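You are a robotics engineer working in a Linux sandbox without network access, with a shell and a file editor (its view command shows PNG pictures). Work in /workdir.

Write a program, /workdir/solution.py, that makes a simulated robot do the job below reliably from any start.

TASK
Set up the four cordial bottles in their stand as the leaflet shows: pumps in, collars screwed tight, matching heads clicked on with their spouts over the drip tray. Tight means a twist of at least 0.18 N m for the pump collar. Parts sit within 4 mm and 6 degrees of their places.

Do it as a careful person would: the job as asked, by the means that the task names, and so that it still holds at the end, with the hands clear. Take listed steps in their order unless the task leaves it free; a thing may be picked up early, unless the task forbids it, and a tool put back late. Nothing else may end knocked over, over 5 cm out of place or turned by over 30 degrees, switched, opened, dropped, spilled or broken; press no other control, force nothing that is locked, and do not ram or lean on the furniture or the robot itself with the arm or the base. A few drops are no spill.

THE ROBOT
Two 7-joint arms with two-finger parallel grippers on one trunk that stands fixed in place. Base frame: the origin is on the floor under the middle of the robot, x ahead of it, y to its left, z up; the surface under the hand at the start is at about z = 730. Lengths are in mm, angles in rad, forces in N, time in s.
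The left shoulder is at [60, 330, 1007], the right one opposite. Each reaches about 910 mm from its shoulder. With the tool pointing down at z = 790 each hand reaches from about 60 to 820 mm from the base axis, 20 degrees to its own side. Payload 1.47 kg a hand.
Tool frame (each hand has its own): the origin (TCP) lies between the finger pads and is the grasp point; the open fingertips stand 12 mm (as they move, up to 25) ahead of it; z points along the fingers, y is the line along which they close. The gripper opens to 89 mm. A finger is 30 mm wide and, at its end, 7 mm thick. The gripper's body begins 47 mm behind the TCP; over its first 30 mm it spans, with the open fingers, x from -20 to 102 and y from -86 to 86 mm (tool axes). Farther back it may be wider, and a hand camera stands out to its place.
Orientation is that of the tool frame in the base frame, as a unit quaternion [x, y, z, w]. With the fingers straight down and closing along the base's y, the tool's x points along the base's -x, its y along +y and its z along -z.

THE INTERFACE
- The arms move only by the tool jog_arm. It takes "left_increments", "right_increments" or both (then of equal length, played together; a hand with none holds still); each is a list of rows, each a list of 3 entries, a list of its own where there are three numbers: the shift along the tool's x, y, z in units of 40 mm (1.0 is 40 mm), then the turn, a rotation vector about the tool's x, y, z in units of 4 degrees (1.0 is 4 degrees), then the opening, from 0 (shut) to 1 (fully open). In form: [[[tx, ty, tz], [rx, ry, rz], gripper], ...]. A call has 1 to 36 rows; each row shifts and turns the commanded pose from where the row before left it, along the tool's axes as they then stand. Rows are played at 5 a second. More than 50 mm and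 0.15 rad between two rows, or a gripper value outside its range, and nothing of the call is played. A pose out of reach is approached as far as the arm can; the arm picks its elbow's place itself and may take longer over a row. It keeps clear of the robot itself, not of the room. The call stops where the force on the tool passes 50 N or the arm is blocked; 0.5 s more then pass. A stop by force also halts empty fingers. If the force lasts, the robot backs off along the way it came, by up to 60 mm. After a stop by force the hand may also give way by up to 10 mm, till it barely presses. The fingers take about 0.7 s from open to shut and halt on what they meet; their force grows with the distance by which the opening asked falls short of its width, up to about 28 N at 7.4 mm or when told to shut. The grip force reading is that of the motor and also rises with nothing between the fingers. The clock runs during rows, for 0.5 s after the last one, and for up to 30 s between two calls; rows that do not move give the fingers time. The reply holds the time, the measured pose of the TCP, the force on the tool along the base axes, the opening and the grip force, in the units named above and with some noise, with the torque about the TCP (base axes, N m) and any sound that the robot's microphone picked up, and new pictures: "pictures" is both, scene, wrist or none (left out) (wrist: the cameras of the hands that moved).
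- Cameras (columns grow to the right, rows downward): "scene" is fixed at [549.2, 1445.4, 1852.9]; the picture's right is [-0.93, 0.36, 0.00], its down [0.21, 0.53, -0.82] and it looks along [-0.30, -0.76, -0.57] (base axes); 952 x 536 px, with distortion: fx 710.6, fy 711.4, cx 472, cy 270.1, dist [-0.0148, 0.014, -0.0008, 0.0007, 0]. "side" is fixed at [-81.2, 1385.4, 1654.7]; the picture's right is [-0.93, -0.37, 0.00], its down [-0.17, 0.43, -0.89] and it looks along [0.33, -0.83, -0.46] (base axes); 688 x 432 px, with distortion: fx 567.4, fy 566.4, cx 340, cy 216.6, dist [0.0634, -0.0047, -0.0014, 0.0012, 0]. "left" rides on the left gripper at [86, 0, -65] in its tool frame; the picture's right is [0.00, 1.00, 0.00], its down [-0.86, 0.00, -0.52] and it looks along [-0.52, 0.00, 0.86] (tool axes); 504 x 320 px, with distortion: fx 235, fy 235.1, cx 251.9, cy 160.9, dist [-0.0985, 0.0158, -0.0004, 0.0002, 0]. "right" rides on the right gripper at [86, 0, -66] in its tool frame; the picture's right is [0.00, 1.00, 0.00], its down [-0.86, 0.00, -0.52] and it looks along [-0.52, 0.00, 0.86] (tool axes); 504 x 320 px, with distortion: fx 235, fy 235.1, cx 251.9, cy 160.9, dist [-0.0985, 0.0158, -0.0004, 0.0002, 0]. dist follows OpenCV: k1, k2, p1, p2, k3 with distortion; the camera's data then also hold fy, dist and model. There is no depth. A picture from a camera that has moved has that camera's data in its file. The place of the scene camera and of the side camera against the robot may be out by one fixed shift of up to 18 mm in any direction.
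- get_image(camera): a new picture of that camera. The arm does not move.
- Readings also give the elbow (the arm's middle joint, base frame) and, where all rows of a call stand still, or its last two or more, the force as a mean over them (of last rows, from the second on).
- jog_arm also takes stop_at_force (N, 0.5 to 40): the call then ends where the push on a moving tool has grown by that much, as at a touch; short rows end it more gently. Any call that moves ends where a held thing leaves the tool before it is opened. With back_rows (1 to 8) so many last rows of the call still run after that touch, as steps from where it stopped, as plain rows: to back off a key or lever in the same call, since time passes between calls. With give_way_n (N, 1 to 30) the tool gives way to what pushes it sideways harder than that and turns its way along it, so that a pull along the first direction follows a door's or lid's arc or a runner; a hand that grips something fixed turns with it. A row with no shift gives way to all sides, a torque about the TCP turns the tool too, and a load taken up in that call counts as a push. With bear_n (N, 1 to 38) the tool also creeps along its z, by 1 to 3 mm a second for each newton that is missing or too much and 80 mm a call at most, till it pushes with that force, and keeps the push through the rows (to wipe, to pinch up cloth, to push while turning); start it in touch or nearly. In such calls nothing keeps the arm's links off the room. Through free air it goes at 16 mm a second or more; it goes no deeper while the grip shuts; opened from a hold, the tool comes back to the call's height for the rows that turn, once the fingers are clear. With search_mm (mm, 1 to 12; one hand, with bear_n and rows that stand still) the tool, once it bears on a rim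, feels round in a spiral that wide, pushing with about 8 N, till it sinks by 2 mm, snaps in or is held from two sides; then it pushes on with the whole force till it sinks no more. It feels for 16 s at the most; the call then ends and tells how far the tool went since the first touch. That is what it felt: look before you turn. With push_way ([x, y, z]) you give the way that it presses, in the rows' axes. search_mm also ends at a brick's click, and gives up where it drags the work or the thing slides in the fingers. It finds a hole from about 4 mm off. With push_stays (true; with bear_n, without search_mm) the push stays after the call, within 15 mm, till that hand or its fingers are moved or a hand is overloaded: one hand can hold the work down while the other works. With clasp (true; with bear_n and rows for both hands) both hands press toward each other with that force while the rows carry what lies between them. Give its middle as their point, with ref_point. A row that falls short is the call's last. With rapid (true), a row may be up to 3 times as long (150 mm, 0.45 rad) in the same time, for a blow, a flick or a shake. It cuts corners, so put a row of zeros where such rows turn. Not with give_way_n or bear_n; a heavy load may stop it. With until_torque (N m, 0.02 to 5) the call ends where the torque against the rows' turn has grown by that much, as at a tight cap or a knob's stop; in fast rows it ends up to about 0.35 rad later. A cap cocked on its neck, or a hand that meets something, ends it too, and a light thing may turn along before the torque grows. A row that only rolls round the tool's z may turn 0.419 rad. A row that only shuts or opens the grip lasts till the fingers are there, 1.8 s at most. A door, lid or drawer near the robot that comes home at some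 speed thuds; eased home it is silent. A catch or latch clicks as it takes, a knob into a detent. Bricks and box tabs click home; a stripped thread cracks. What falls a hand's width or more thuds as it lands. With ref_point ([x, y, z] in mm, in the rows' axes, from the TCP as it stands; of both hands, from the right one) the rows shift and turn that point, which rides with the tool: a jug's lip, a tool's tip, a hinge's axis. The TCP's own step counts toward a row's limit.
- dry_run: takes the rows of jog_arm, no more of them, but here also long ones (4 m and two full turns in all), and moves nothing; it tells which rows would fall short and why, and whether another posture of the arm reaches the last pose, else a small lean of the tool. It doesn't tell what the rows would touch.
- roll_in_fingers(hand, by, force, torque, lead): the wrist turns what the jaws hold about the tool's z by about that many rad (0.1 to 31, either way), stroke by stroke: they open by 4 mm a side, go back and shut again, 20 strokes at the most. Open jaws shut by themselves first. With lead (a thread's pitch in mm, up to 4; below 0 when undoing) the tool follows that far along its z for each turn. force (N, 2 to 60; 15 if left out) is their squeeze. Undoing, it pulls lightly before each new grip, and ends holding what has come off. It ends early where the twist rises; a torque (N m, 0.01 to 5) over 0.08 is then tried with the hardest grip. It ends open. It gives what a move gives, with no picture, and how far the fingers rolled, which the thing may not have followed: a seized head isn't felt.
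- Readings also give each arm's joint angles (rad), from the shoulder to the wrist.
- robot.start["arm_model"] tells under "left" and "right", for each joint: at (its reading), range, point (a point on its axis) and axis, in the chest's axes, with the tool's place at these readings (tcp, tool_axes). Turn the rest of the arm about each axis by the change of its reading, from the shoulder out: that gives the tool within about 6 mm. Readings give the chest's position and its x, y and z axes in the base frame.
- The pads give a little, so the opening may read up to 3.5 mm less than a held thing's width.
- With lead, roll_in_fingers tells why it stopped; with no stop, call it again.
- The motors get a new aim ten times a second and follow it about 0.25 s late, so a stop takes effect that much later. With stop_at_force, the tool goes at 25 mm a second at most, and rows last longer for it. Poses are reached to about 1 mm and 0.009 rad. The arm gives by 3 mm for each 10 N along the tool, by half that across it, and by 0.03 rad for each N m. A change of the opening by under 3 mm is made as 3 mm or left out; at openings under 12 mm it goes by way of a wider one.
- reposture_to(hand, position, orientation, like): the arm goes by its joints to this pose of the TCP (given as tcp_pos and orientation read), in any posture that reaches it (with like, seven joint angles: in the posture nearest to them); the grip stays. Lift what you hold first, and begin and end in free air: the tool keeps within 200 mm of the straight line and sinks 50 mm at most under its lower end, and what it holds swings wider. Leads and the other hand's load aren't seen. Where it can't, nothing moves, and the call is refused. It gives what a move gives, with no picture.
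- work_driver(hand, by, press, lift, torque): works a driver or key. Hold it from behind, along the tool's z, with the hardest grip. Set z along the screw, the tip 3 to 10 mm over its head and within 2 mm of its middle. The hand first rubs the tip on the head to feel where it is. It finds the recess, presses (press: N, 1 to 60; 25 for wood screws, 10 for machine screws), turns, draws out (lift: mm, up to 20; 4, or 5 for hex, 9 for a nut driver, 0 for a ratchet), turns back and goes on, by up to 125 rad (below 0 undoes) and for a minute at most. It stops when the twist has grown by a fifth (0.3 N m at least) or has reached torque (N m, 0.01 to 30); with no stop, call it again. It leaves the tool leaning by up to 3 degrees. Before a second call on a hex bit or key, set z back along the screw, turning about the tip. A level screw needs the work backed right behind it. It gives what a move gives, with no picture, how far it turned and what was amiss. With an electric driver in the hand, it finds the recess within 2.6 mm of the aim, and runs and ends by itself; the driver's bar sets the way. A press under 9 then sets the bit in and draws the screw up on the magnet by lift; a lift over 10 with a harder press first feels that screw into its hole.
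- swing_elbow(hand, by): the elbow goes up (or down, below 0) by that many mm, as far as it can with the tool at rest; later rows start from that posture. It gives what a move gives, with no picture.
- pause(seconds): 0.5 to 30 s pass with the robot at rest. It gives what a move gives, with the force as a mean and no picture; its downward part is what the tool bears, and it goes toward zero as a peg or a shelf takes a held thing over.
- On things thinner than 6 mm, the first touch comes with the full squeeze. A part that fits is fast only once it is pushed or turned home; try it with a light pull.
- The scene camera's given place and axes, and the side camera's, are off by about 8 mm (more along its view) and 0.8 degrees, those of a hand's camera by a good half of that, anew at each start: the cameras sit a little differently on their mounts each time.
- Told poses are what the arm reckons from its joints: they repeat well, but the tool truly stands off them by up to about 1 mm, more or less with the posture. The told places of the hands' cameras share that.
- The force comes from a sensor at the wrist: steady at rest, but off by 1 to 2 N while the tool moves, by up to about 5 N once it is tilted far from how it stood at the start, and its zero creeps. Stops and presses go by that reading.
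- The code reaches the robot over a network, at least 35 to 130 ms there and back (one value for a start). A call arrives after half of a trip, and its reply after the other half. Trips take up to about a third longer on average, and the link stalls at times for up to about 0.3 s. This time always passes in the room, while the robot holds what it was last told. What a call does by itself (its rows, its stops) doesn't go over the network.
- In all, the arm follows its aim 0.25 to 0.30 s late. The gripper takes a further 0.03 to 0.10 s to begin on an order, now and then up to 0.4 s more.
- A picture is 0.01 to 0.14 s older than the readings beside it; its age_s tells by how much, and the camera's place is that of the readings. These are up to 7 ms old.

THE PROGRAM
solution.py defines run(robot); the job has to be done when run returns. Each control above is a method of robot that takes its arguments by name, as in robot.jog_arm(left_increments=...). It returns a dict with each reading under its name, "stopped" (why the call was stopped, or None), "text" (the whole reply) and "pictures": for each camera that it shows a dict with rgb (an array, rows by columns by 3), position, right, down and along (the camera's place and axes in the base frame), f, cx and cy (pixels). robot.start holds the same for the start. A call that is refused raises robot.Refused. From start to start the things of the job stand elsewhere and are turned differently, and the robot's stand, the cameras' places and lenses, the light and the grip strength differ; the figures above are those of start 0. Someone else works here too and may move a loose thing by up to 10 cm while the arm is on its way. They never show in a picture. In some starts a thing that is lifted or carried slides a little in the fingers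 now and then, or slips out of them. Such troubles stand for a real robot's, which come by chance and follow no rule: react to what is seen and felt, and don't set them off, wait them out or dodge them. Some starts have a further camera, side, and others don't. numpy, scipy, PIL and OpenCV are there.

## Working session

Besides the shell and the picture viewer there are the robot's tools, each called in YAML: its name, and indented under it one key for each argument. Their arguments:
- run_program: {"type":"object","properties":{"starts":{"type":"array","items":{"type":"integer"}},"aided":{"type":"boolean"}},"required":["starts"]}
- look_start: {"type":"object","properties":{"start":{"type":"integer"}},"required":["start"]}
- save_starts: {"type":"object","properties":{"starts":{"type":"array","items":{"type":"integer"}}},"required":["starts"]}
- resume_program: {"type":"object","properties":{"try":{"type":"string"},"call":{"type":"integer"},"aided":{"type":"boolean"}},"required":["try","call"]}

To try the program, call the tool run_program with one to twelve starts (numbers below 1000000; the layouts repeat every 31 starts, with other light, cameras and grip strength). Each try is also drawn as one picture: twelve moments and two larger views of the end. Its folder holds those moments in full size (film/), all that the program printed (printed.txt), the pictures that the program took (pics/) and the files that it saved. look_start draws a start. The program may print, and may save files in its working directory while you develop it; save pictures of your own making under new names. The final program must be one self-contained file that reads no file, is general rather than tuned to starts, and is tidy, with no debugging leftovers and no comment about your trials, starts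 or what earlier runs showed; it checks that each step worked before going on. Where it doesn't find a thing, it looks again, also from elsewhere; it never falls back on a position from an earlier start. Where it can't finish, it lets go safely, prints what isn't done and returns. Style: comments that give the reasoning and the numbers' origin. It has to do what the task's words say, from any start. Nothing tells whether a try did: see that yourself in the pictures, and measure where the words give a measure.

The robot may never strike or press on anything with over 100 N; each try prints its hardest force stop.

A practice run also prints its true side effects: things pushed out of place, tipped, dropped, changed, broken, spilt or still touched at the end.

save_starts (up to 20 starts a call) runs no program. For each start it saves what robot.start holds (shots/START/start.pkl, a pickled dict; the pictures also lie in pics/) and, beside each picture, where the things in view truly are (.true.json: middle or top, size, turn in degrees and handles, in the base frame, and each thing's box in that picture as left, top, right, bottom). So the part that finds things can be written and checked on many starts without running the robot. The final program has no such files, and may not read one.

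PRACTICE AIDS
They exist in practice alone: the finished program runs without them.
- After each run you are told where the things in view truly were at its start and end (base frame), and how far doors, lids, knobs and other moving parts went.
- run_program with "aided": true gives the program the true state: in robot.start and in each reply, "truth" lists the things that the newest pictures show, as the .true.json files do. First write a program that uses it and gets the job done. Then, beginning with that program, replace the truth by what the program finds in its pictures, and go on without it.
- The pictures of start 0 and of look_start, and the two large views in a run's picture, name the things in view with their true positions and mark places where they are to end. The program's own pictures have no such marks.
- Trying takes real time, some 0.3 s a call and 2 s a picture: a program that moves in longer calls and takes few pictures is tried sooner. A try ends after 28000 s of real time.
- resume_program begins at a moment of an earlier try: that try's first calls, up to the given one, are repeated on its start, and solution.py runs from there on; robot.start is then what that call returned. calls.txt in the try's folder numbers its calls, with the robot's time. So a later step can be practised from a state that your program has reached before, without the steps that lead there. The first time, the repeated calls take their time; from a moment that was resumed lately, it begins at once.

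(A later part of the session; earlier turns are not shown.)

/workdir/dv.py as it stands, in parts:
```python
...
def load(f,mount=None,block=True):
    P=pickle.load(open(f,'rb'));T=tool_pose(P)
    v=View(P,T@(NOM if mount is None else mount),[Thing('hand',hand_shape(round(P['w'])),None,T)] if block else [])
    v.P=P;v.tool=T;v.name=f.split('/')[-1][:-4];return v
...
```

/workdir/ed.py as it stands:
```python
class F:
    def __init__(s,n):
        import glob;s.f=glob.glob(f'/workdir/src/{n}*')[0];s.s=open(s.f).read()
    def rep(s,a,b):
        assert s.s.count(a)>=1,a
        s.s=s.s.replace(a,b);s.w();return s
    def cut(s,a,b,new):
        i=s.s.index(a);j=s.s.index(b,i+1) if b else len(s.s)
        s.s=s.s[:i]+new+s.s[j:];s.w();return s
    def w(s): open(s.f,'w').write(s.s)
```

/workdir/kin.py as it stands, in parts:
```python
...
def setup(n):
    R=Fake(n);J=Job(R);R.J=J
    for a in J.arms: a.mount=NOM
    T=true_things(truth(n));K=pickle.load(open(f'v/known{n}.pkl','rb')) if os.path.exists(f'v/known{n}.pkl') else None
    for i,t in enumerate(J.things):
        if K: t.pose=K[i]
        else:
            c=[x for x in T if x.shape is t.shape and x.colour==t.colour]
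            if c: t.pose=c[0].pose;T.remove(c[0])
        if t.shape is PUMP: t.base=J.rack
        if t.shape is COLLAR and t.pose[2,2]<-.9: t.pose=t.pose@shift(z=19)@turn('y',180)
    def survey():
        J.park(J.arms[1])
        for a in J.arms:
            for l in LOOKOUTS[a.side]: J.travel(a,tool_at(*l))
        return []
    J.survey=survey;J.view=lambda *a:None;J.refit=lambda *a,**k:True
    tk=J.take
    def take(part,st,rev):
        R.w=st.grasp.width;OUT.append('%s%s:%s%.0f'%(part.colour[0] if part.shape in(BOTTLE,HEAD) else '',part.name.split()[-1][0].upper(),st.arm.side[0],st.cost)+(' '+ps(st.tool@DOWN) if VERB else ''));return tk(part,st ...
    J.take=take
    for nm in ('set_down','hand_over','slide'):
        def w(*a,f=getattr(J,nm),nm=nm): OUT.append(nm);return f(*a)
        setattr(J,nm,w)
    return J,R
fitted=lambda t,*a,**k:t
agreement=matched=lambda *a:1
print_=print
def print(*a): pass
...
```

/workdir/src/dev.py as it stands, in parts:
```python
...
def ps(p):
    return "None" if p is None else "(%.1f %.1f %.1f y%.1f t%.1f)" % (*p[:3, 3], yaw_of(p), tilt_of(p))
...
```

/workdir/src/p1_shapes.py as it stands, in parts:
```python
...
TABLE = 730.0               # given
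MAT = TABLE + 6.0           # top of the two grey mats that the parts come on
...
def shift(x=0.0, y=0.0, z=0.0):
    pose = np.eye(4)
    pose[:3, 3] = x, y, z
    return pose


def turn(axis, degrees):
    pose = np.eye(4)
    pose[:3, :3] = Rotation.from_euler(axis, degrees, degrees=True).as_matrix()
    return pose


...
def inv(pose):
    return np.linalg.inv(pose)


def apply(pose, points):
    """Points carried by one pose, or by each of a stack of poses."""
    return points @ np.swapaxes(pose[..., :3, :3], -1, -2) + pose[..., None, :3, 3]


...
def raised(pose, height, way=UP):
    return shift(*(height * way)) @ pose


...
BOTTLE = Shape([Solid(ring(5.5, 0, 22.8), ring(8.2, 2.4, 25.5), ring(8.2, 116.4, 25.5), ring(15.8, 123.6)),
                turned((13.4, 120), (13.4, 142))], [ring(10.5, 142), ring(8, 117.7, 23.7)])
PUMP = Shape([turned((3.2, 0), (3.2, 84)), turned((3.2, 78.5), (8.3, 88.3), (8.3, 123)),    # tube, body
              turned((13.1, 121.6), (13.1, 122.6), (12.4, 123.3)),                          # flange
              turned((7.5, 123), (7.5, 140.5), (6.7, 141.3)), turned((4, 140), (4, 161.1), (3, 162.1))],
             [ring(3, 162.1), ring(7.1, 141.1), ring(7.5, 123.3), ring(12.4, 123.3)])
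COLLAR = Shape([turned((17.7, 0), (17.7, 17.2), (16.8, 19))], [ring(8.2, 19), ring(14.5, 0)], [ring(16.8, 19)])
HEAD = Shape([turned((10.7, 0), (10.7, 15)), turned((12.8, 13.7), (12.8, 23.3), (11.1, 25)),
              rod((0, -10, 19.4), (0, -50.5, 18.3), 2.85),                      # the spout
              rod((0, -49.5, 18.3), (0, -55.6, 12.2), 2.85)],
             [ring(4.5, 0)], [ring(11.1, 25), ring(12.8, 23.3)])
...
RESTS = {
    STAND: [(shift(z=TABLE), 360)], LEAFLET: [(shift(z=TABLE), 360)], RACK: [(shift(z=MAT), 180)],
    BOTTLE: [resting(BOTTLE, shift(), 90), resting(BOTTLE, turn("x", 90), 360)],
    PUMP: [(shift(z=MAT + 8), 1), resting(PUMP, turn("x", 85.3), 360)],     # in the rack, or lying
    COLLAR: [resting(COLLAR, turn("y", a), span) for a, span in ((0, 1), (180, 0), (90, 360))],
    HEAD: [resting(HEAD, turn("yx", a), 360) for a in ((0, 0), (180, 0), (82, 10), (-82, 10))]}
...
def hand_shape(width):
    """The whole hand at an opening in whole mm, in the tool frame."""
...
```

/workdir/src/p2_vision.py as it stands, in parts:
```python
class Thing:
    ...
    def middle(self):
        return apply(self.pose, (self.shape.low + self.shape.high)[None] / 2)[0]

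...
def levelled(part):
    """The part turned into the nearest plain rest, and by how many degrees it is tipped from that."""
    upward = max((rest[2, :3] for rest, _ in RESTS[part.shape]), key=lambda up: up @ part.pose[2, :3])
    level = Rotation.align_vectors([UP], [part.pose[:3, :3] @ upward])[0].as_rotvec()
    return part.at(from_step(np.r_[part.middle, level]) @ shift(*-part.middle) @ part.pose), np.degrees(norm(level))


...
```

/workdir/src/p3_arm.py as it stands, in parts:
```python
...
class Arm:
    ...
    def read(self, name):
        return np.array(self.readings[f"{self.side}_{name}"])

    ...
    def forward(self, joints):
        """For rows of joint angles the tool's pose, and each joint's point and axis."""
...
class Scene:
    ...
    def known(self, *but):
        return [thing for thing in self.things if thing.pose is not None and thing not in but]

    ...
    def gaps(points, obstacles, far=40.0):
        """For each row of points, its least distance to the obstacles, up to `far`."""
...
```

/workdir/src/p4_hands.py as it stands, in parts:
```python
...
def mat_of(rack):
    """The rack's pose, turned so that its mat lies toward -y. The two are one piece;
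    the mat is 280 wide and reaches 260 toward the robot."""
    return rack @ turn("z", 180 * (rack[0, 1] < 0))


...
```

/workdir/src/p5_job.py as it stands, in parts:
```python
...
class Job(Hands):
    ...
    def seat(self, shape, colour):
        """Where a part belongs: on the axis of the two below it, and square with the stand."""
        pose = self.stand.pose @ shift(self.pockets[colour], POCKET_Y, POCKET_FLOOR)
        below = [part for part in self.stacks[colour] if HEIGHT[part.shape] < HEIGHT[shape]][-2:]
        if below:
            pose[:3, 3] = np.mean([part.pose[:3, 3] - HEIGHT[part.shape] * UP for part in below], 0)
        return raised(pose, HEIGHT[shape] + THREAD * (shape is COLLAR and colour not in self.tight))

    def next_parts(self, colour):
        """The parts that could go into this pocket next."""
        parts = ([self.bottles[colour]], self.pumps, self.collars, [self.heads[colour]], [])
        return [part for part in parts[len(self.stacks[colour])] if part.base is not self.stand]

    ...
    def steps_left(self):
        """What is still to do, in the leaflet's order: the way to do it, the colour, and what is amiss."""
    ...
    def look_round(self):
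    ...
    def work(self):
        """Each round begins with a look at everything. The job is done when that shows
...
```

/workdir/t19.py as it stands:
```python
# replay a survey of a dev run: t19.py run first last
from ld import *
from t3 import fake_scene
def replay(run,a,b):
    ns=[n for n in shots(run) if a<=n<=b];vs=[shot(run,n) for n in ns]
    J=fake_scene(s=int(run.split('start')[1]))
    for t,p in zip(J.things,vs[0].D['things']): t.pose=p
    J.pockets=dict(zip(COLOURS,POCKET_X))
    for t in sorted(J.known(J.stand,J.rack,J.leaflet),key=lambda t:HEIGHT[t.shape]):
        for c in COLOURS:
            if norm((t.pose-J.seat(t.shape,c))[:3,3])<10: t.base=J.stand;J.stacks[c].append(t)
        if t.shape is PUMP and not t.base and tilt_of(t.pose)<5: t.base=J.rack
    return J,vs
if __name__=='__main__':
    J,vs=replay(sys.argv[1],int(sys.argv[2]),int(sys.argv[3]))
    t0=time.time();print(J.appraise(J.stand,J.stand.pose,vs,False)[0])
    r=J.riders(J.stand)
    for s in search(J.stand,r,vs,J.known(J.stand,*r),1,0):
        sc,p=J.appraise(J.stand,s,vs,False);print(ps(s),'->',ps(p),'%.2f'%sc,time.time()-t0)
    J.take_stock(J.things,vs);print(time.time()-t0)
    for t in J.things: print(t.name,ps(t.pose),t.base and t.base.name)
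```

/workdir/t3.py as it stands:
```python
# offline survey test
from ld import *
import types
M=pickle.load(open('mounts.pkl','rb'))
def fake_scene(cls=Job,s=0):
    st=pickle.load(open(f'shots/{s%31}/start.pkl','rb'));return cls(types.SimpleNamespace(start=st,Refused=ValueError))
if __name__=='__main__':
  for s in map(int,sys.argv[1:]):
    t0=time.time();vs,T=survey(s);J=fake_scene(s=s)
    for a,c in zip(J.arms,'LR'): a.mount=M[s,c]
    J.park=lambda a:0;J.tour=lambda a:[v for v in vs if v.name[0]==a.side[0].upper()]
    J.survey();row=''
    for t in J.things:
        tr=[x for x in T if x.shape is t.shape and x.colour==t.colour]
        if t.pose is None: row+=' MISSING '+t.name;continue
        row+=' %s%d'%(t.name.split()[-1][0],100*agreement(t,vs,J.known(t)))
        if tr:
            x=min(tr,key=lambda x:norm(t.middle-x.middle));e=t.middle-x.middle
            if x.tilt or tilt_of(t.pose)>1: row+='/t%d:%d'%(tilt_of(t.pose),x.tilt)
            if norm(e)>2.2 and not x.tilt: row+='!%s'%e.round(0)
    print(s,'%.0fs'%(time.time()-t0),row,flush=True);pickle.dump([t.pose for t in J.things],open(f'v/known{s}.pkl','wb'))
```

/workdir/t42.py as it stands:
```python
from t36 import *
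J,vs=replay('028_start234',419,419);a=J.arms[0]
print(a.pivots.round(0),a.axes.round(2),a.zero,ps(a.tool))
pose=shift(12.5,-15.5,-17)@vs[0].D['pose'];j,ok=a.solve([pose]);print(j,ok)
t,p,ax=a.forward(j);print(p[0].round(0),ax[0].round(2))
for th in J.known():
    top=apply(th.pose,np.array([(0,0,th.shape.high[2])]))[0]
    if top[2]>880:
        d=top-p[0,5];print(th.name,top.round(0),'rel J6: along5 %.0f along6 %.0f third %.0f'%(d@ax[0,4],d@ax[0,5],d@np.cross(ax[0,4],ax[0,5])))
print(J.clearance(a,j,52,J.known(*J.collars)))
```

View /workdir/v/a.png

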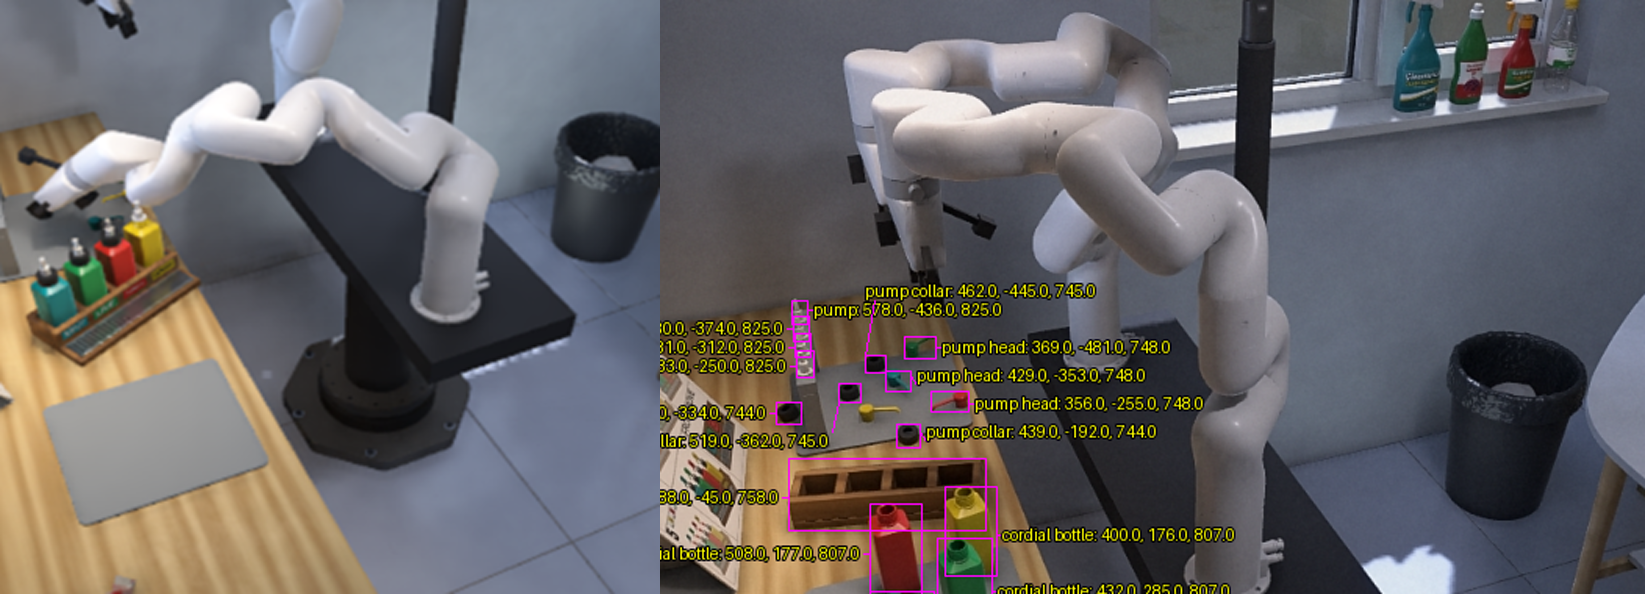

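```bash
cd /workdir && python3 - <<'EOF'
from ed import F
F('p3').rep('''        tool, pivots, _ = arm.forward(joints)
        hand = apply(tool, hand_shape(round(width)).skin)
        forearm = np.hstack([np.linspace(pivots[:, 3], pivots[:, 5], 8, axis=1), pivots[:, 5:],
                             apply(tool, np.array([(0, 0, -200), (0, 0, -245)]))])
''','''        hand, forearm = apply(arm.forward(joints)[0], hand_shape(round(width)).skin), arm.forearm(joints)
''').rep('''        """The room round the hand and the forearm (55 thick from its middle) in these
        postures. The mats' height is known well, so the fingertips may come closer to it.
        Far to the side of the things there may be a wall."""''','''        """The room round the hand and the forearm in these postures. The mats' height is known well,
        so the fingertips may come closer to it. Far to the side of the things there may be a wall."""''').rep('''    def solve(self, poses, margin=1.0):''','''    def forearm(self, joints):
        """The middles of balls of radius 55 that hold the arm from the elbow to the hand.
        It bulges to one side at the elbow, and to the other at the wrist."""
        tool, pivots, axes = self.forward(joints)
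        wrist = np.array([(0, 0), (0, 45), (40, 48), (80, 45), (120, 22), (160, 0), (205, 0), (250, 0)])
        elbow = np.array([(0, 0), (-60, 0), (-60, -50)])
        return np.hstack([pivots[:, 3:4] + elbow @ axes[:, 3:5], pivots[:, 5:6] + wrist @ axes[:, 4:6],
                          pivots[:, 6:], apply(tool, np.array([(0, 0, -200), (0, 0, -245)]))])

    def solve(self, poses, margin=1.0):''')
EOF
cat > t43.py <<'EOF'
from t19 import *
ims=[]
for s,cam in ((0,'scene'),(0,'side'),(17,'scene'),(7,'scene')):
    st=pickle.load(open(f'shots/{s}/start.pkl','rb'));J=fake_scene(s=s);P=st['pictures'][cam]
    im=cv2.resize(np.uint8(P['rgb'])[:,:,::-1],None,fx=3,fy=3,interpolation=cv2.INTER_CUBIC);R=np.array([P[k] for k in('right','down','along')]);A=[]
    for a in J.arms:
        for p in a.forearm(a.read('joint angles')[None])[0]:
            q=R@(p-P['position']);u=3*(P['f']*q[:2]/q[2]+(P['cx'],P['cy']));A.append(u)
            cv2.circle(im,tuple(np.int32(u).tolist()),int(3*P['f']*55/q[2]),(0,0,255) if a.side=='left' else (0,200,0),1,cv2.LINE_AA)
    lo=np.int32(np.maximum(np.min(A,0)-130,0));hi=np.int32(np.max(A,0)+130);c=im[lo[1]:hi[1],lo[0]:hi[0]];k=min(700/c.shape[1],480/c.shape[0])
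    o=np.zeros((480,700,3),np.uint8);c=cv2.resize(c,None,fx=k,fy=k,interpolation=cv2.INTER_AREA)[:480,:700];o[:c.shape[0],:c.shape[1]]=c;ims.append(o)
cv2.imwrite('v/a.png',np.vstack([np.hstack(ims[:2]),np.hstack(ims[2:])]))
a=J.arms[0];t,p,ax=a.forward(a.read('joint angles')[None]);print(apply(inv(t[0]),p[0,5:]))
EOF
python3 t43.py
```

```text
[[  67.42172562   35.15966185 -246.73693124]
 [  -0.00975226   -0.07945508 -149.8001455 ]]
```

View /workdir/v/a.png

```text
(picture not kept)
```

```bash
cd /workdir && python3 - <<'EOF'
from ed import F
F('p3').cut('''    def forearm(self, joints):''','''    def solve(self''','''    def forearm(self, joints):
        """The middles of balls of radius 55 that hold the arm from the elbow to the hand. It bulges
        outward along the axes of the elbow and the wrist; the right arm is the left one's mirror image."""
        tool, pivots, axes = self.forward(joints)
        axes = axes if self.side == "left" else -axes
        elbow = np.array([(0, 0), (45, 0)]) @ axes[:, 3:5]
        wrist = np.array([(0, 0), (0, 42), (40, 45), (80, 42), (120, 22), (160, 0), (205, 0), (250, 10)]) @ axes[:, 4:6]
        return np.hstack([pivots[:, 3:4] + elbow, pivots[:, 5:6] + wrist, pivots[:, 6:],
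                          apply(tool, np.array([(0, 0, -200), (0, 0, -245)]))])

''')
EOF
python3 t43.py
```

```text
[[  67.42172562   35.15966185 -246.73693124]
 [  -0.00975226   -0.07945508 -149.8001455 ]]
```

View /workdir/v/a.png

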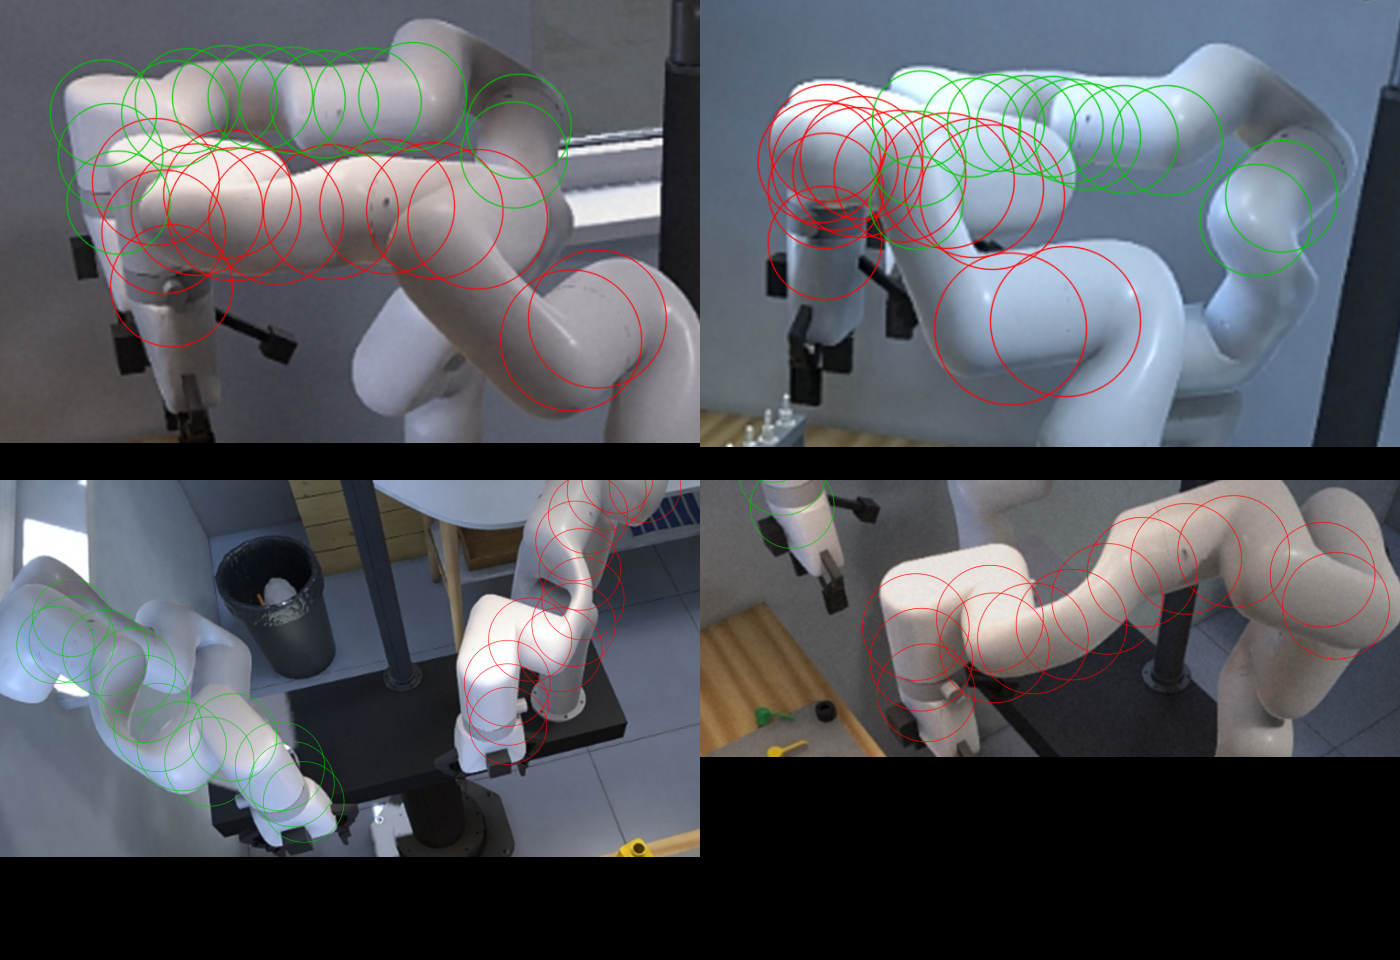

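```bash
cd /workdir; python3 t42.py | tail -1; (timeout 560 python3 kin.py $(seq 0 2 30) > v/k0.txt 2>&1 &  timeout 560 python3 kin.py $(seq 1 2 29) > v/k1.txt 2>&1; wait); cat v/k0.txt v/k1.txt | sort -n | cut -c1-260
```

```text
[-23.68157964]
         ~~~~~~^^
         ~~~~~~^^
    try: J.work()
    try: J.work()
  File "/workdir/kin.py", line 60, in <module>
  File "/workdir/kin.py", line 60, in <module>
  File "<string>", line 121, in review
  File "<string>", line 121, in review
  File "<string>", line 145, in install
  File "<string>", line 145, in install
  File "<string>", line 147, in outline
  File "<string>", line 147, in outline
  File "<string>", line 314, in put
  File "<string>", line 314, in put
  File "<string>", line 359, in work
  File "<string>", line 359, in work
  File "<string>", line 57, in sight
  File "<string>", line 57, in sight
AttributeError: 'NoneType' object has no attribute 'eye'
AttributeError: 'NoneType' object has no attribute 'eye'
Traceback (most recent call last):
Traceback (most recent call last):
```

```bash
cd /workdir && sed -i 's/J.survey=survey;/J.survey=survey;J.review=lambda *a:0;/' kin.py && sed -i 's/^agreement=matched=lambda \*a:1/agreement=matched=lambda *a:1\nspun=lambda *a:[]/' kin.py; (timeout 570 python3 kin.py $(seq 0 2 30) > v/k0.txt 2>&1 &  timeout 570 python3 kin.py $(seq 1 2 29) > v/k1.txt 2>&1; wait); cat v/k0.txt v/k1.txt | sort -n | cut -c1-260
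```

```text
0 69s 379 yB:l0 rB:l0 gB:l0 tB:l0 P:r9 P:r9 P:r9 P:r9 C:r10 C:r13 C:r16 C:r20 yH:r2 rH:l1 gH:r0 tH:r0
1 61s 434 yB:r0 rB:l0 gB:l0 tB:l0 P:r11 P:r9 P:r9 P:r9 C:r10 C:r11 C:r14 C:r21 MISHAP no yellow head is to be seen rH:r6 gH:r1 tH:r0 MISHAP no yellow head is to be seen MISHAP no yellow head is to be seen MISHAP no yellow head is to be seen MISHAP no yellow he
2 79s 431 tB:l0 gB:l0 rB:l0 yB:l0 P:r11 P:r11 P:r9 P:r9 C:l10 C:r13 C:r20 C:l25 tH:l0 gH:r0 rH:r4 MISHAP no yellow head is to be seen MISHAP no yellow head is to be seen MISHAP no yellow head is to be seen MISHAP no yellow head is to be seen MISHAP no yellow h
3 84s 453 tB:l0 gB:l0 rB:r3 yB:r0 P:r15 P:r11 P:r11 P:r9 C:l13 C:r13 C:r13 slide R:r0 C:r18 tH:r35 set_down tH:l3 gH:r66 hand_over gH:l5 rH:r0 yH:r1
4 69s 386 tB:l0 gB:l0 rB:l1 yB:l0 P:l15 P:r15 P:r11 P:r11 C:l10 C:l11 C:l13 C:r13 tH:l0 gH:r7 rH:l0 yH:l1
5 66s 439 tB:l0 gB:l1 rB:l1 yB:l0 P:l15 P:r15 P:r15 P:r11 C:l10 C:l13 C:l13 C:r13 tH:l1 gH:r10 rH:l0 MISHAP no yellow head is to be seen MISHAP no yellow head is to be seen MISHAP no yellow head is to be seen MISHAP no yellow head is to be seen MISHAP no yello
6 73s 416 tB:l0 gB:l0 rB:l0 yB:l0 P:r11 P:r11 P:r9 P:r9 C:r13 C:r20 C:r21 slide R:r0 C:r15 tH:l5 gH:r5 rH:l1 yH:r0
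7 82s 397 tB:l0 gB:l0 rB:l0 yB:l0 P:l15 P:r15 P:r11 P:r11 C:l10 C:l13 C:l16 C:r19 tH:l1 gH:r23 rH:l1 yH:r1
8 68s 438 tB:l0 gB:l0 rB:l0 yB:r0 P:r11 P:r11 P:r9 P:r9 C:l10 C:l10 C:r10 C:l15 tH:l0 gH:r0 rH:r0 MISHAP no yellow head is to be seen MISHAP no yellow head is to be seen MISHAP no yellow head is to be seen MISHAP no yellow head is to be seen MISHAP no yellow h
9 66s 396 tB:l0 gB:l0 rB:r22 yB:l0 P:r11 P:r9 P:r9 P:r9 C:r10 C:l10 C:r13 C:l15 tH:l0 gH:r23 rH:l0 yH:r0
10 70s 476 slide S:l0 tB:l0 gB:l1 rB:l0 yB:l4 P:r15 P:r15 P:r11 P:r11 C:r17 C:r13 C:r19 rH:l0 set_down slide R:r0 C:r13 tH:l6 gH:r3 rH:r3 yH:r1
11 86s 442 tB:l0 gB:l1 rB:l0 yB:l0 P:l11 P:r11 P:l11 P:r9 C:l10 C:l13 C:l15 C:l17 tH:l0 gH:r13 rH:l1 MISHAP no yellow head is to be seen MISHAP no yellow head is to be seen MISHAP no yellow head is to be seen MISHAP no yellow head is to be seen MISHAP no yello
12 64s 425 tB:l0 gB:r4 rB:l0 yB:l0 P:r9 P:r9 P:r9 P:r9 C:l10 C:r10 C:l11 C:l16 tH:r0 gH:l4 rH:l1 MISHAP no yellow head is to be seen MISHAP no yellow head is to be seen MISHAP no yellow head is to be seen MISHAP no yellow head is to be seen MISHAP no yellow he
13 69s 439 tB:l0 gB:l1 rB:l1 yB:l0 P:l11 P:r11 P:r9 P:r9 C:l10 C:r10 C:r16 C:r20 tH:l0 gH:r0 rH:l1 MISHAP no yellow head is to be seen MISHAP no yellow head is to be seen MISHAP no yellow head is to be seen MISHAP no yellow head is to be seen MISHAP no yellow 
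```

```bash
cd /workdir && M=$(for s in $(seq 0 30); do [ -f v/known$s.pkl ] || echo $s; done); echo $M; A=$(echo $M | tr ' ' '\n' | awk 'NR%2==0'); B=$(echo $M | tr ' ' '\n' | awk 'NR%2==1'); (python3 t3.py $A > v/s0.txt 2>&1 & python3 t3.py $B > v/s1.txt 2>&1; wait); (python3 kin.py $(seq 14 2 30) > v/k0.txt 2>&1 &  python3 kin.py $(seq 15 2 29) > v/k1.txt 2>&1; wait); cat v/s0.txt v/s1.txt | grep -E "MISS|!|Error"; cat v/k0.txt v/k1.txt | sort -n | cut -c1-200
```

```text
1 2 5 8 11 12 13 15 19 20 23 25 27
Still running in the background as job /tmp/bash_jobs.1000/e03518a750b5 (pid 12981).
```

```bash
cat /tmp/bash_jobs.1000/e03518a750b5/stdout
```

```text
1 2 5 8 11 12 13 15 19 20 23 25 27
KeyError: 2
KeyError: 1
14 78s 393 yB:l0 rB:l30 gB:l0 tB:l0 P:r11 P:r9 P:r9 P:r9 C:l10 C:r10 C:l14 C:r17 yH:l1 rH:r18 gH:r1 tH:r0
15 75s 429 tB:l0 gB:l0 rB:l0 yB:l0 P:r11 P:r9 P:r9 P:r9 C:l10 C:r10 C:l15 C:r16 tH:l1 gH:r1 rH:l1 MISHAP no yellow head is to be seen MISHAP no yellow head is to be seen MISHAP no yellow head is to be
16 82s 397 tB:l4 gB:l0 rB:l0 yB:r0 P:r9 P:r9 P:r9 P:r9 C:l10 C:r11 C:r20 C:r21 tH:r22 gH:l6 rH:r21 yH:r0
17 74s 425 slide S:l0 tB:l0 gB:l0 rB:l0 yB:l0 P:r15 P:r15 P:r11 P:r11 C:l13 C:r13 C:r16 C:r20 tH:l4 gH:l7 rH:l0 yH:r0
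18 64s 387 tB:r0 gB:l0 rB:l0 yB:l0 P:r11 P:r9 P:r9 P:r9 C:l10 C:r10 C:r10 C:r11 tH:l0 gH:r8 rH:r0 yH:r0
19 76s 434 tB:l0 gB:l0 rB:l0 yB:l0 P:r11 P:r9 P:r9 P:r9 C:r10 C:r11 C:l15 C:r20 tH:l1 gH:l3 rH:l1 MISHAP no yellow head is to be seen MISHAP no yellow head is to be seen MISHAP no yellow head is to be
20 61s 442 tB:l0 gB:l0 rB:l0 yB:l0 P:r11 P:r9 P:r9 P:r9 C:r10 C:r10 C:r11 C:l13 tH:l0 gH:r0 rH:l1 MISHAP no yellow head is to be seen MISHAP no yellow head is to be seen MISHAP no yellow head is to be
21 73s 428 slide S:l0 tB:r16 gB:l0 rB:l0 yB:l4 P:r15 P:r15 P:r11 P:r11 C:l13 C:r13 C:l14 C:r16 tH:l3 gH:r7 rH:r17 yH:r0
22 73s 432 tB:l0 gB:l0 rB:l0 yB:l0 P:r15 P:r11 P:r9 P:r11 C:l13 C:r13 C:r15 C:r20 tH:l1 gH:r66 hand_over gH:l5 rH:l0 yH:l0
23 68s 427 tB:l0 gB:l0 rB:l0 yB:l0 P:l11 P:r15 P:r11 P:r11 C:l10 C:l13 C:r13 C:l16 tH:l0 gH:l4 rH:l0 MISHAP no yellow head is to be seen MISHAP no yellow head is to be seen MISHAP no yellow head is to
24 68s 390 tB:l0 gB:l0 rB:l0 yB:r0 P:r9 P:r9 P:r9 P:r9 C:r10 C:r13 C:r13 C:l20 tH:l1 gH:r4 rH:r1 yH:r0
25 67s 440 tB:l0 gB:l0 rB:l0 yB:r0 P:r15 P:r11 P:r11 P:r9 C:l11 C:r13 C:r17 C:r19 tH:l0 gH:r4 rH:l0 MISHAP no yellow head is to be seen MISHAP no yellow head is to be seen MISHAP no yellow head is to 
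26 78s 418 tB:l0 gB:l0 rB:l1 yB:r4 P:l9 P:r9 P:r9 P:r9 C:l10 C:l14 C:l15 C:r16 tH:l0 gH:l0 rH:r66 hand_over rH:l5 yH:l0
27 65s 429 tB:l0 gB:l1 rB:l0 yB:r0 P:r11 P:r9 P:r9 P:r9 C:r11 C:l15 C:r16 C:r21 tH:l0 gH:r4 rH:l1 MISHAP no yellow head is to be seen MISHAP no yellow head is to be seen MISHAP no yellow head is to be
28 66s 394 yB:r0 rB:r3 gB:l0 tB:r0 P:r9 P:r9 P:r9 P:r9 C:r10 C:l14 C:r16 C:r18 yH:r10 rH:r6 gH:l6 tH:r4
29 66s 466 slide S:l0 tB:l0 gB:l0 rB:l0 yB:l0 P:l15 P:r15 P:r11 P:r11 C:l10 C:r19 C:r22 rH:l0 set_down slide R:r0 C:r13 tH:l0 gH:r14 rH:l2 yH:r4
30 63s 387 yB:r0 rB:l0 gB:l0 tB:l1 P:r9 P:r9 P:r9 P:r9 C:r10 C:l10 C:r11 C:r16 yH:l0 rH:r1 gH:r0 tH:r1
```

```bash
cd /workdir && cat > t44.py <<'EOF'
# planner coverage for nudged (n) / fallen (f) parts: t44.py n|f seed0 seed1
exec(open('kin.py').read().split("if __name__=='__main__':\n  for n")[0])
def case(mode,seed):
    global OUT
    rng=np.random.default_rng(seed);n=int(rng.integers(31));OUT=[];J,R=setup(n)
    J.look_round();OUT.clear()
    level=int(rng.choice([0,2,2,2,3,3] if mode=='n' else [0,1,2,3]));shape=(BOTTLE,PUMP,COLLAR,HEAD)[level]
    def fit_(c):
        P=J.next_parts(c);p=P[rng.integers(len(P))]
        if p.pose is not None and abs(p.pose[2,:3]).max()>.999 and p.lowest<MAT+2: J.spots.append(np.r_[p.pose[:2,3],p.lowest])
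        if p.shape is COLLAR: J.tight.add(c)
        if p.shape is HEAD: J.clicked.add(c)
        p.pose=J.seat(p.shape,c);p.base=J.stand;J.stacks[c].append(p)
    for l in range(level):
        for c in J.order: fit_(c)
    k=int(rng.integers(4)) if level in(0,3) else 3
    if level==3 and J.heads[J.order[k]].pose is None: k=(k+1)%4
    for c in J.order[:k]: fit_(c)
    c=J.order[k];part=J.next_parts(c)[0];p0=part.pose;mat=mat_of(J.rack.pose);edge=J.rack.pose[0,3]-295
    for _ in range(500):
        a=rng.uniform(0,7);way=np.array([np.cos(a),np.sin(a),0])
        if mode=='n': pose=shift(*rng.uniform(40,100)*way)@levelled(part.at(p0))[0].pose
        else:
            at=p0[:3,3]+rng.uniform(0,.7)*(J.seat(shape,c)-p0)[:3,3]+rng.uniform(0,150)*way;RR=RESTS[shape][shape is PUMP:]
            pose=turn('z',rng.uniform(0,360))@RR[rng.integers(len(RR))][0];pose=shift(*(at-part.at(pose).middle)[:2])@pose
        m=apply(inv(mat),part.at(pose).middle[None])[0];on=abs(m[0])<140 and -260<m[1]<40
        pose=raised(pose,(MAT if on else TABLE)-part.at(pose).lowest)
        if part.at(pose).middle[0]>edge+10 and J.gaps(apply(pose,shape.skin)[None],J.known(part))[0]>(6 if mode=='n' else 1): break
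    part.pose=pose;part.base=None
    mv=J.move
    def move(t,p):
        if t is J.rack:
            for q in J.known(J.rack,J.stand,J.leaflet):
                m=apply(inv(mat_of(t.pose)),q.middle[None])[0]
                if not q.base and abs(m[0])<140 and -260<m[1]<40 and q.lowest>MAT-2: q.pose=p@inv(t.pose)@q.pose
        mv(t,p)
    J.move=move;J.steps_left=lambda:iter([(J.put,c,'')]*(len(J.stacks[c])==level))
    J.desc='%s %d L%d %s %s rack %s stand %s'%(mode,seed,n,part.name,ps(pose),apply(inv(mat),part.middle[None])[0,:2].round(),apply(inv(J.stand.pose),part.middle[None])[0,:2].round())
    return J,part,c
ROUNDS=2
if __name__=='__main__':
    for seed in (range(int(sys.argv[2]),int(sys.argv[3])) if sys.argv[2]!='l' else map(int,sys.argv[3:])):
        t0=time.time();J,part,c=case(sys.argv[1],seed)
        try: J.work()
        except Exception as e: OUT.append('CRASH %r'%e)
        print_('FAIL' if any(J.steps_left()) else 'ok','%.0fs'%(time.time()-t0),J.desc,'|',' '.join(OUT)[:150],flush=True)
EOF
(timeout 1700 python3 t44.py n 0 300 > v/n.txt 2>&1 &  timeout 1700 python3 t44.py f 0 300 > v/f.txt 2>&1; wait); for f in n f; do cut -d' ' -f1 v/$f.txt | sort | uniq -c; grep -v '^ok' v/$f.txt | cut -c1-190; done
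```

```text
Still running in the background as job /tmp/bash_jobs.1000/89041eda570a (pid 13057).
```

```bash
cd /workdir; for f in n f; do cut -d' ' -f1 v/$f.txt | sort | uniq -c; grep -v '^ok' v/$f.txt | cut -c1-190; done
```

```text
      2 FAIL
    189 ok
FAIL 7s n 30 L3 collar (528.4 -183.2 730.0 y0.0 t0.0) rack [-147. -171.] stand [169. -81.] | MISHAP no hand can get at the collar MISHAP no hand can get at the collar MISHAP no hand can get 
FAIL 25s n 92 L13 collar (637.2 -267.0 736.0 y-93.0 t0.0) rack [87. 37.] stand [398. 142.] | C:r34 MISHAP the right arm has no free way C:r37 MISHAP the right arm has no free way C:r42 MISHA
     29 FAIL
    104 ok
FAIL 5s f 2 L25 pump (763.9 -303.0 733.2 y-157.6 t85.3) rack [-2. 83.] stand [298. 171.] | MISHAP no hand can get at the pump MISHAP no hand can get at the pump MISHAP no hand can get at the
FAIL 16s f 4 L22 green head (561.2 -86.4 746.8 y4.8 t82.1) rack [-119. -147.] stand [ 54. 225.] | MISHAP no hand can get at the green head MISHAP no hand can get at the green head MISHAP no 
FAIL 9s f 6 L13 collar (619.0 -101.2 753.6 y118.8 t90.0) rack [-87.  14.] stand [223. 126.] | slide R:r0 MISHAP no hand can get at the collar MISHAP no hand can get at the collar MISHAP no h
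FAIL 10s f 7 L29 collar (685.4 -198.4 753.6 y91.8 t90.0) rack [-41. -14.] stand [288.  65.] | rH:l0 set_down slide R:r0 MISHAP no hand can get at the collar MISHAP no hand can get at the col
FAIL 16s f 9 L13 red head (580.0 58.1 740.8 y60.6 t82.1) rack [-218.   -4.] stand [ 92. 112.] | MISHAP no hand can get at the red head MISHAP no hand can get at the red head MISHAP no hand c
FAIL 18s f 10 L24 yellow head (447.2 -98.6 740.8 y-155.8 t82.1) rack [-207. -104.] stand [  2. 125.] | MISHAP no hand can get at the yellow head MISHAP no hand can get at the yellow head MIS
FAIL 7s f 18 L27 pump (605.0 -179.9 739.2 y-18.6 t85.3) rack [-24.  29.] stand [290. 100.] | tH:l0 set_down slide R:r0 MISHAP no hand can get at the pump MISHAP no hand can get at the pump M
FAIL 4s f 19 L18 pump (671.5 -324.0 739.2 y-85.8 t85.3) rack [19. 12.] stand [361.  68.] | MISHAP no hand can get at the pump MISHAP no hand can get at the pump MISHAP no hand can get at the
FAIL 21s f 21 L9 green head (558.5 -217.2 746.8 y36.0 t82.1) rack [-37. -35.] stand [272.  28.] | slide R:r0 MISHAP no hand can get at the green head MISHAP no hand can get at the green head
FAIL 5s f 22 L23 pump (774.4 -240.0 733.2 y-141.3 t85.3) rack [-3. 74.] stand [318. 141.] | MISHAP no hand can get at the pump MISHAP no hand can get at the pump MISHAP no hand can get at th
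FAIL 6s f 24 L11 pump (748.3 22.2 733.2 y-103.6 t85.3) rack [-221.   70.] stand [ 89. 158.] | MISHAP no hand can get at the pump MISHAP no hand can get at the pump MISHAP no hand can get at 
FAIL 4s f 33 L27 pump (587.1 -79.9 733.2 y5.6 t85.3) rack [-120.   45.] stand [194. 116.] | MISHAP no hand can get at the pump MISHAP no hand can get at the pump MISHAP no hand can get at th
FAIL 5s f 35 L3 pump (818.8 -280.2 733.2 y-152.8 t85.3) rack [-122.   82.] stand [178. 174.] | MISHAP no hand can get at the pump MISHAP no hand can get at the pump MISHAP no hand can get at
FAIL 4s f 38 L7 pump (495.6 -102.5 739.2 y48.6 t85.3) rack [ -27. -133.] stand [-16. 364.] | MISHAP no hand can get at the pump MISHAP no hand can get at the pump MISHAP no hand can get at t
FAIL 22s f 46 L15 teal head (634.3 -117.4 746.8 y-124.8 t82.1) rack [-73. -46.] stand [-124.  189.] | slide R:r0 MISHAP no hand can get at the teal head MISHAP no hand can get at the teal he
FAIL 7s f 48 L4 pump (724.0 -229.6 739.2 y-147.7 t85.3) rack [-20.  -3.] stand [302.  66.] | slide R:r0 MISHAP no hand can get at the pump MISHAP no hand can get at the pump MISHAP no hand c
FAIL 5s f 53 L23 red bottle (779.9 196.0 755.5 y-83.2 t90.0) rack [-368.   59.] stand [-47. 152.] | MISHAP no hand can get at the red bottle MISHAP no hand can get at the red bottle MISHAP n
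FAIL 7s f 58 L15 pump (379.6 -139.3 739.2 y162.0 t85.3) rack [-123. -250.] stand [ 86. 183.] | MISHAP no hand can get at the pump MISHAP no hand can get at the pump MISHAP no hand can get at
FAIL 5s f 60 L5 pump (754.2 56.6 733.2 y-11.5 t85.3) rack [-162.   39.] stand [143. 115.] | MISHAP no hand can get at the pump MISHAP no hand can get at the pump MISHAP no hand can get at th
FAIL 5s f 61 L13 pump (438.8 -162.0 739.2 y86.0 t85.3) rack [-12. -81.] stand [295.  28.] | MISHAP no hand can get at the pump MISHAP no hand can get at the pump MISHAP no hand can get at th
FAIL 12s f 71 L29 pump (756.4 -47.8 733.2 y-69.1 t85.3) rack [-153.  -19.] stand [176.  58.] | rH:l0 set_down slide R:r0 MISHAP no hand can get at the pump MISHAP no hand can get at the pump
FAIL 18s f 76 L17 yellow head (466.7 -212.3 740.8 y168.0 t82.1) rack [   4. -264.] stand [233. 199.] | MISHAP no hand can get at the yellow head MISHAP no hand can get at the yellow head MIS
FAIL 6s f 78 L22 pump (662.4 -221.6 739.2 y136.7 t85.3) rack [-67.  17.] stand [-98. 305.] | C:r5 set_down slide R:r0 MISHAP no hand can get at the pump MISHAP no hand can get at the pump MI
FAIL 8s f 83 L23 pump (668.9 -108.4 739.2 y-40.3 t85.3) rack [-10. -33.] stand [303.  35.] | rH:l0 set_down slide R:r0 MISHAP no hand can get at the pump MISHAP no hand can get at the pump M
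FAIL 6s f 91 L22 pump (646.3 -96.4 739.2 y68.9 t85.3) rack [-105.   21.] stand [-109.  269.] | C:r5 set_down slide R:r0 MISHAP no hand can get at the pump MISHAP no hand can get at the pump 
FAIL 28s f 93 L29 yellow head (728.0 -31.8 730.0 y53.9 t0.0) rack [-185.   46.] stand [143. 123.] | slide R:r0 MISHAP no hand can get at the yellow head MISHAP no hand can get at the yellow 
FAIL 4s f 94 L1 teal bottle (569.7 272.4 755.5 y94.4 t90.0) rack [-608.  -60.] stand [-16. 337.] | MISHAP no hand can get at the teal bottle MISHAP no hand can get at the teal bottle MISHAP 
FAIL 25s f 118 L12 red head (518.5 -77.2 740.8 y-151.4 t82.1) rack [-178.  -34.] stand [-102.  159.] | slide R:l0 MISHAP no hand can get at the red head MISHAP no hand can get at the red hea
FAIL 6s f 129 L17 pump (851.9 -115.6 733.2 y-23.5 t85.3) rack [-27.  73.] stand [-71. 348.] | MISHAP no hand can get at the pump MISHAP no hand can get at the pump MISHAP no hand can get at 
```

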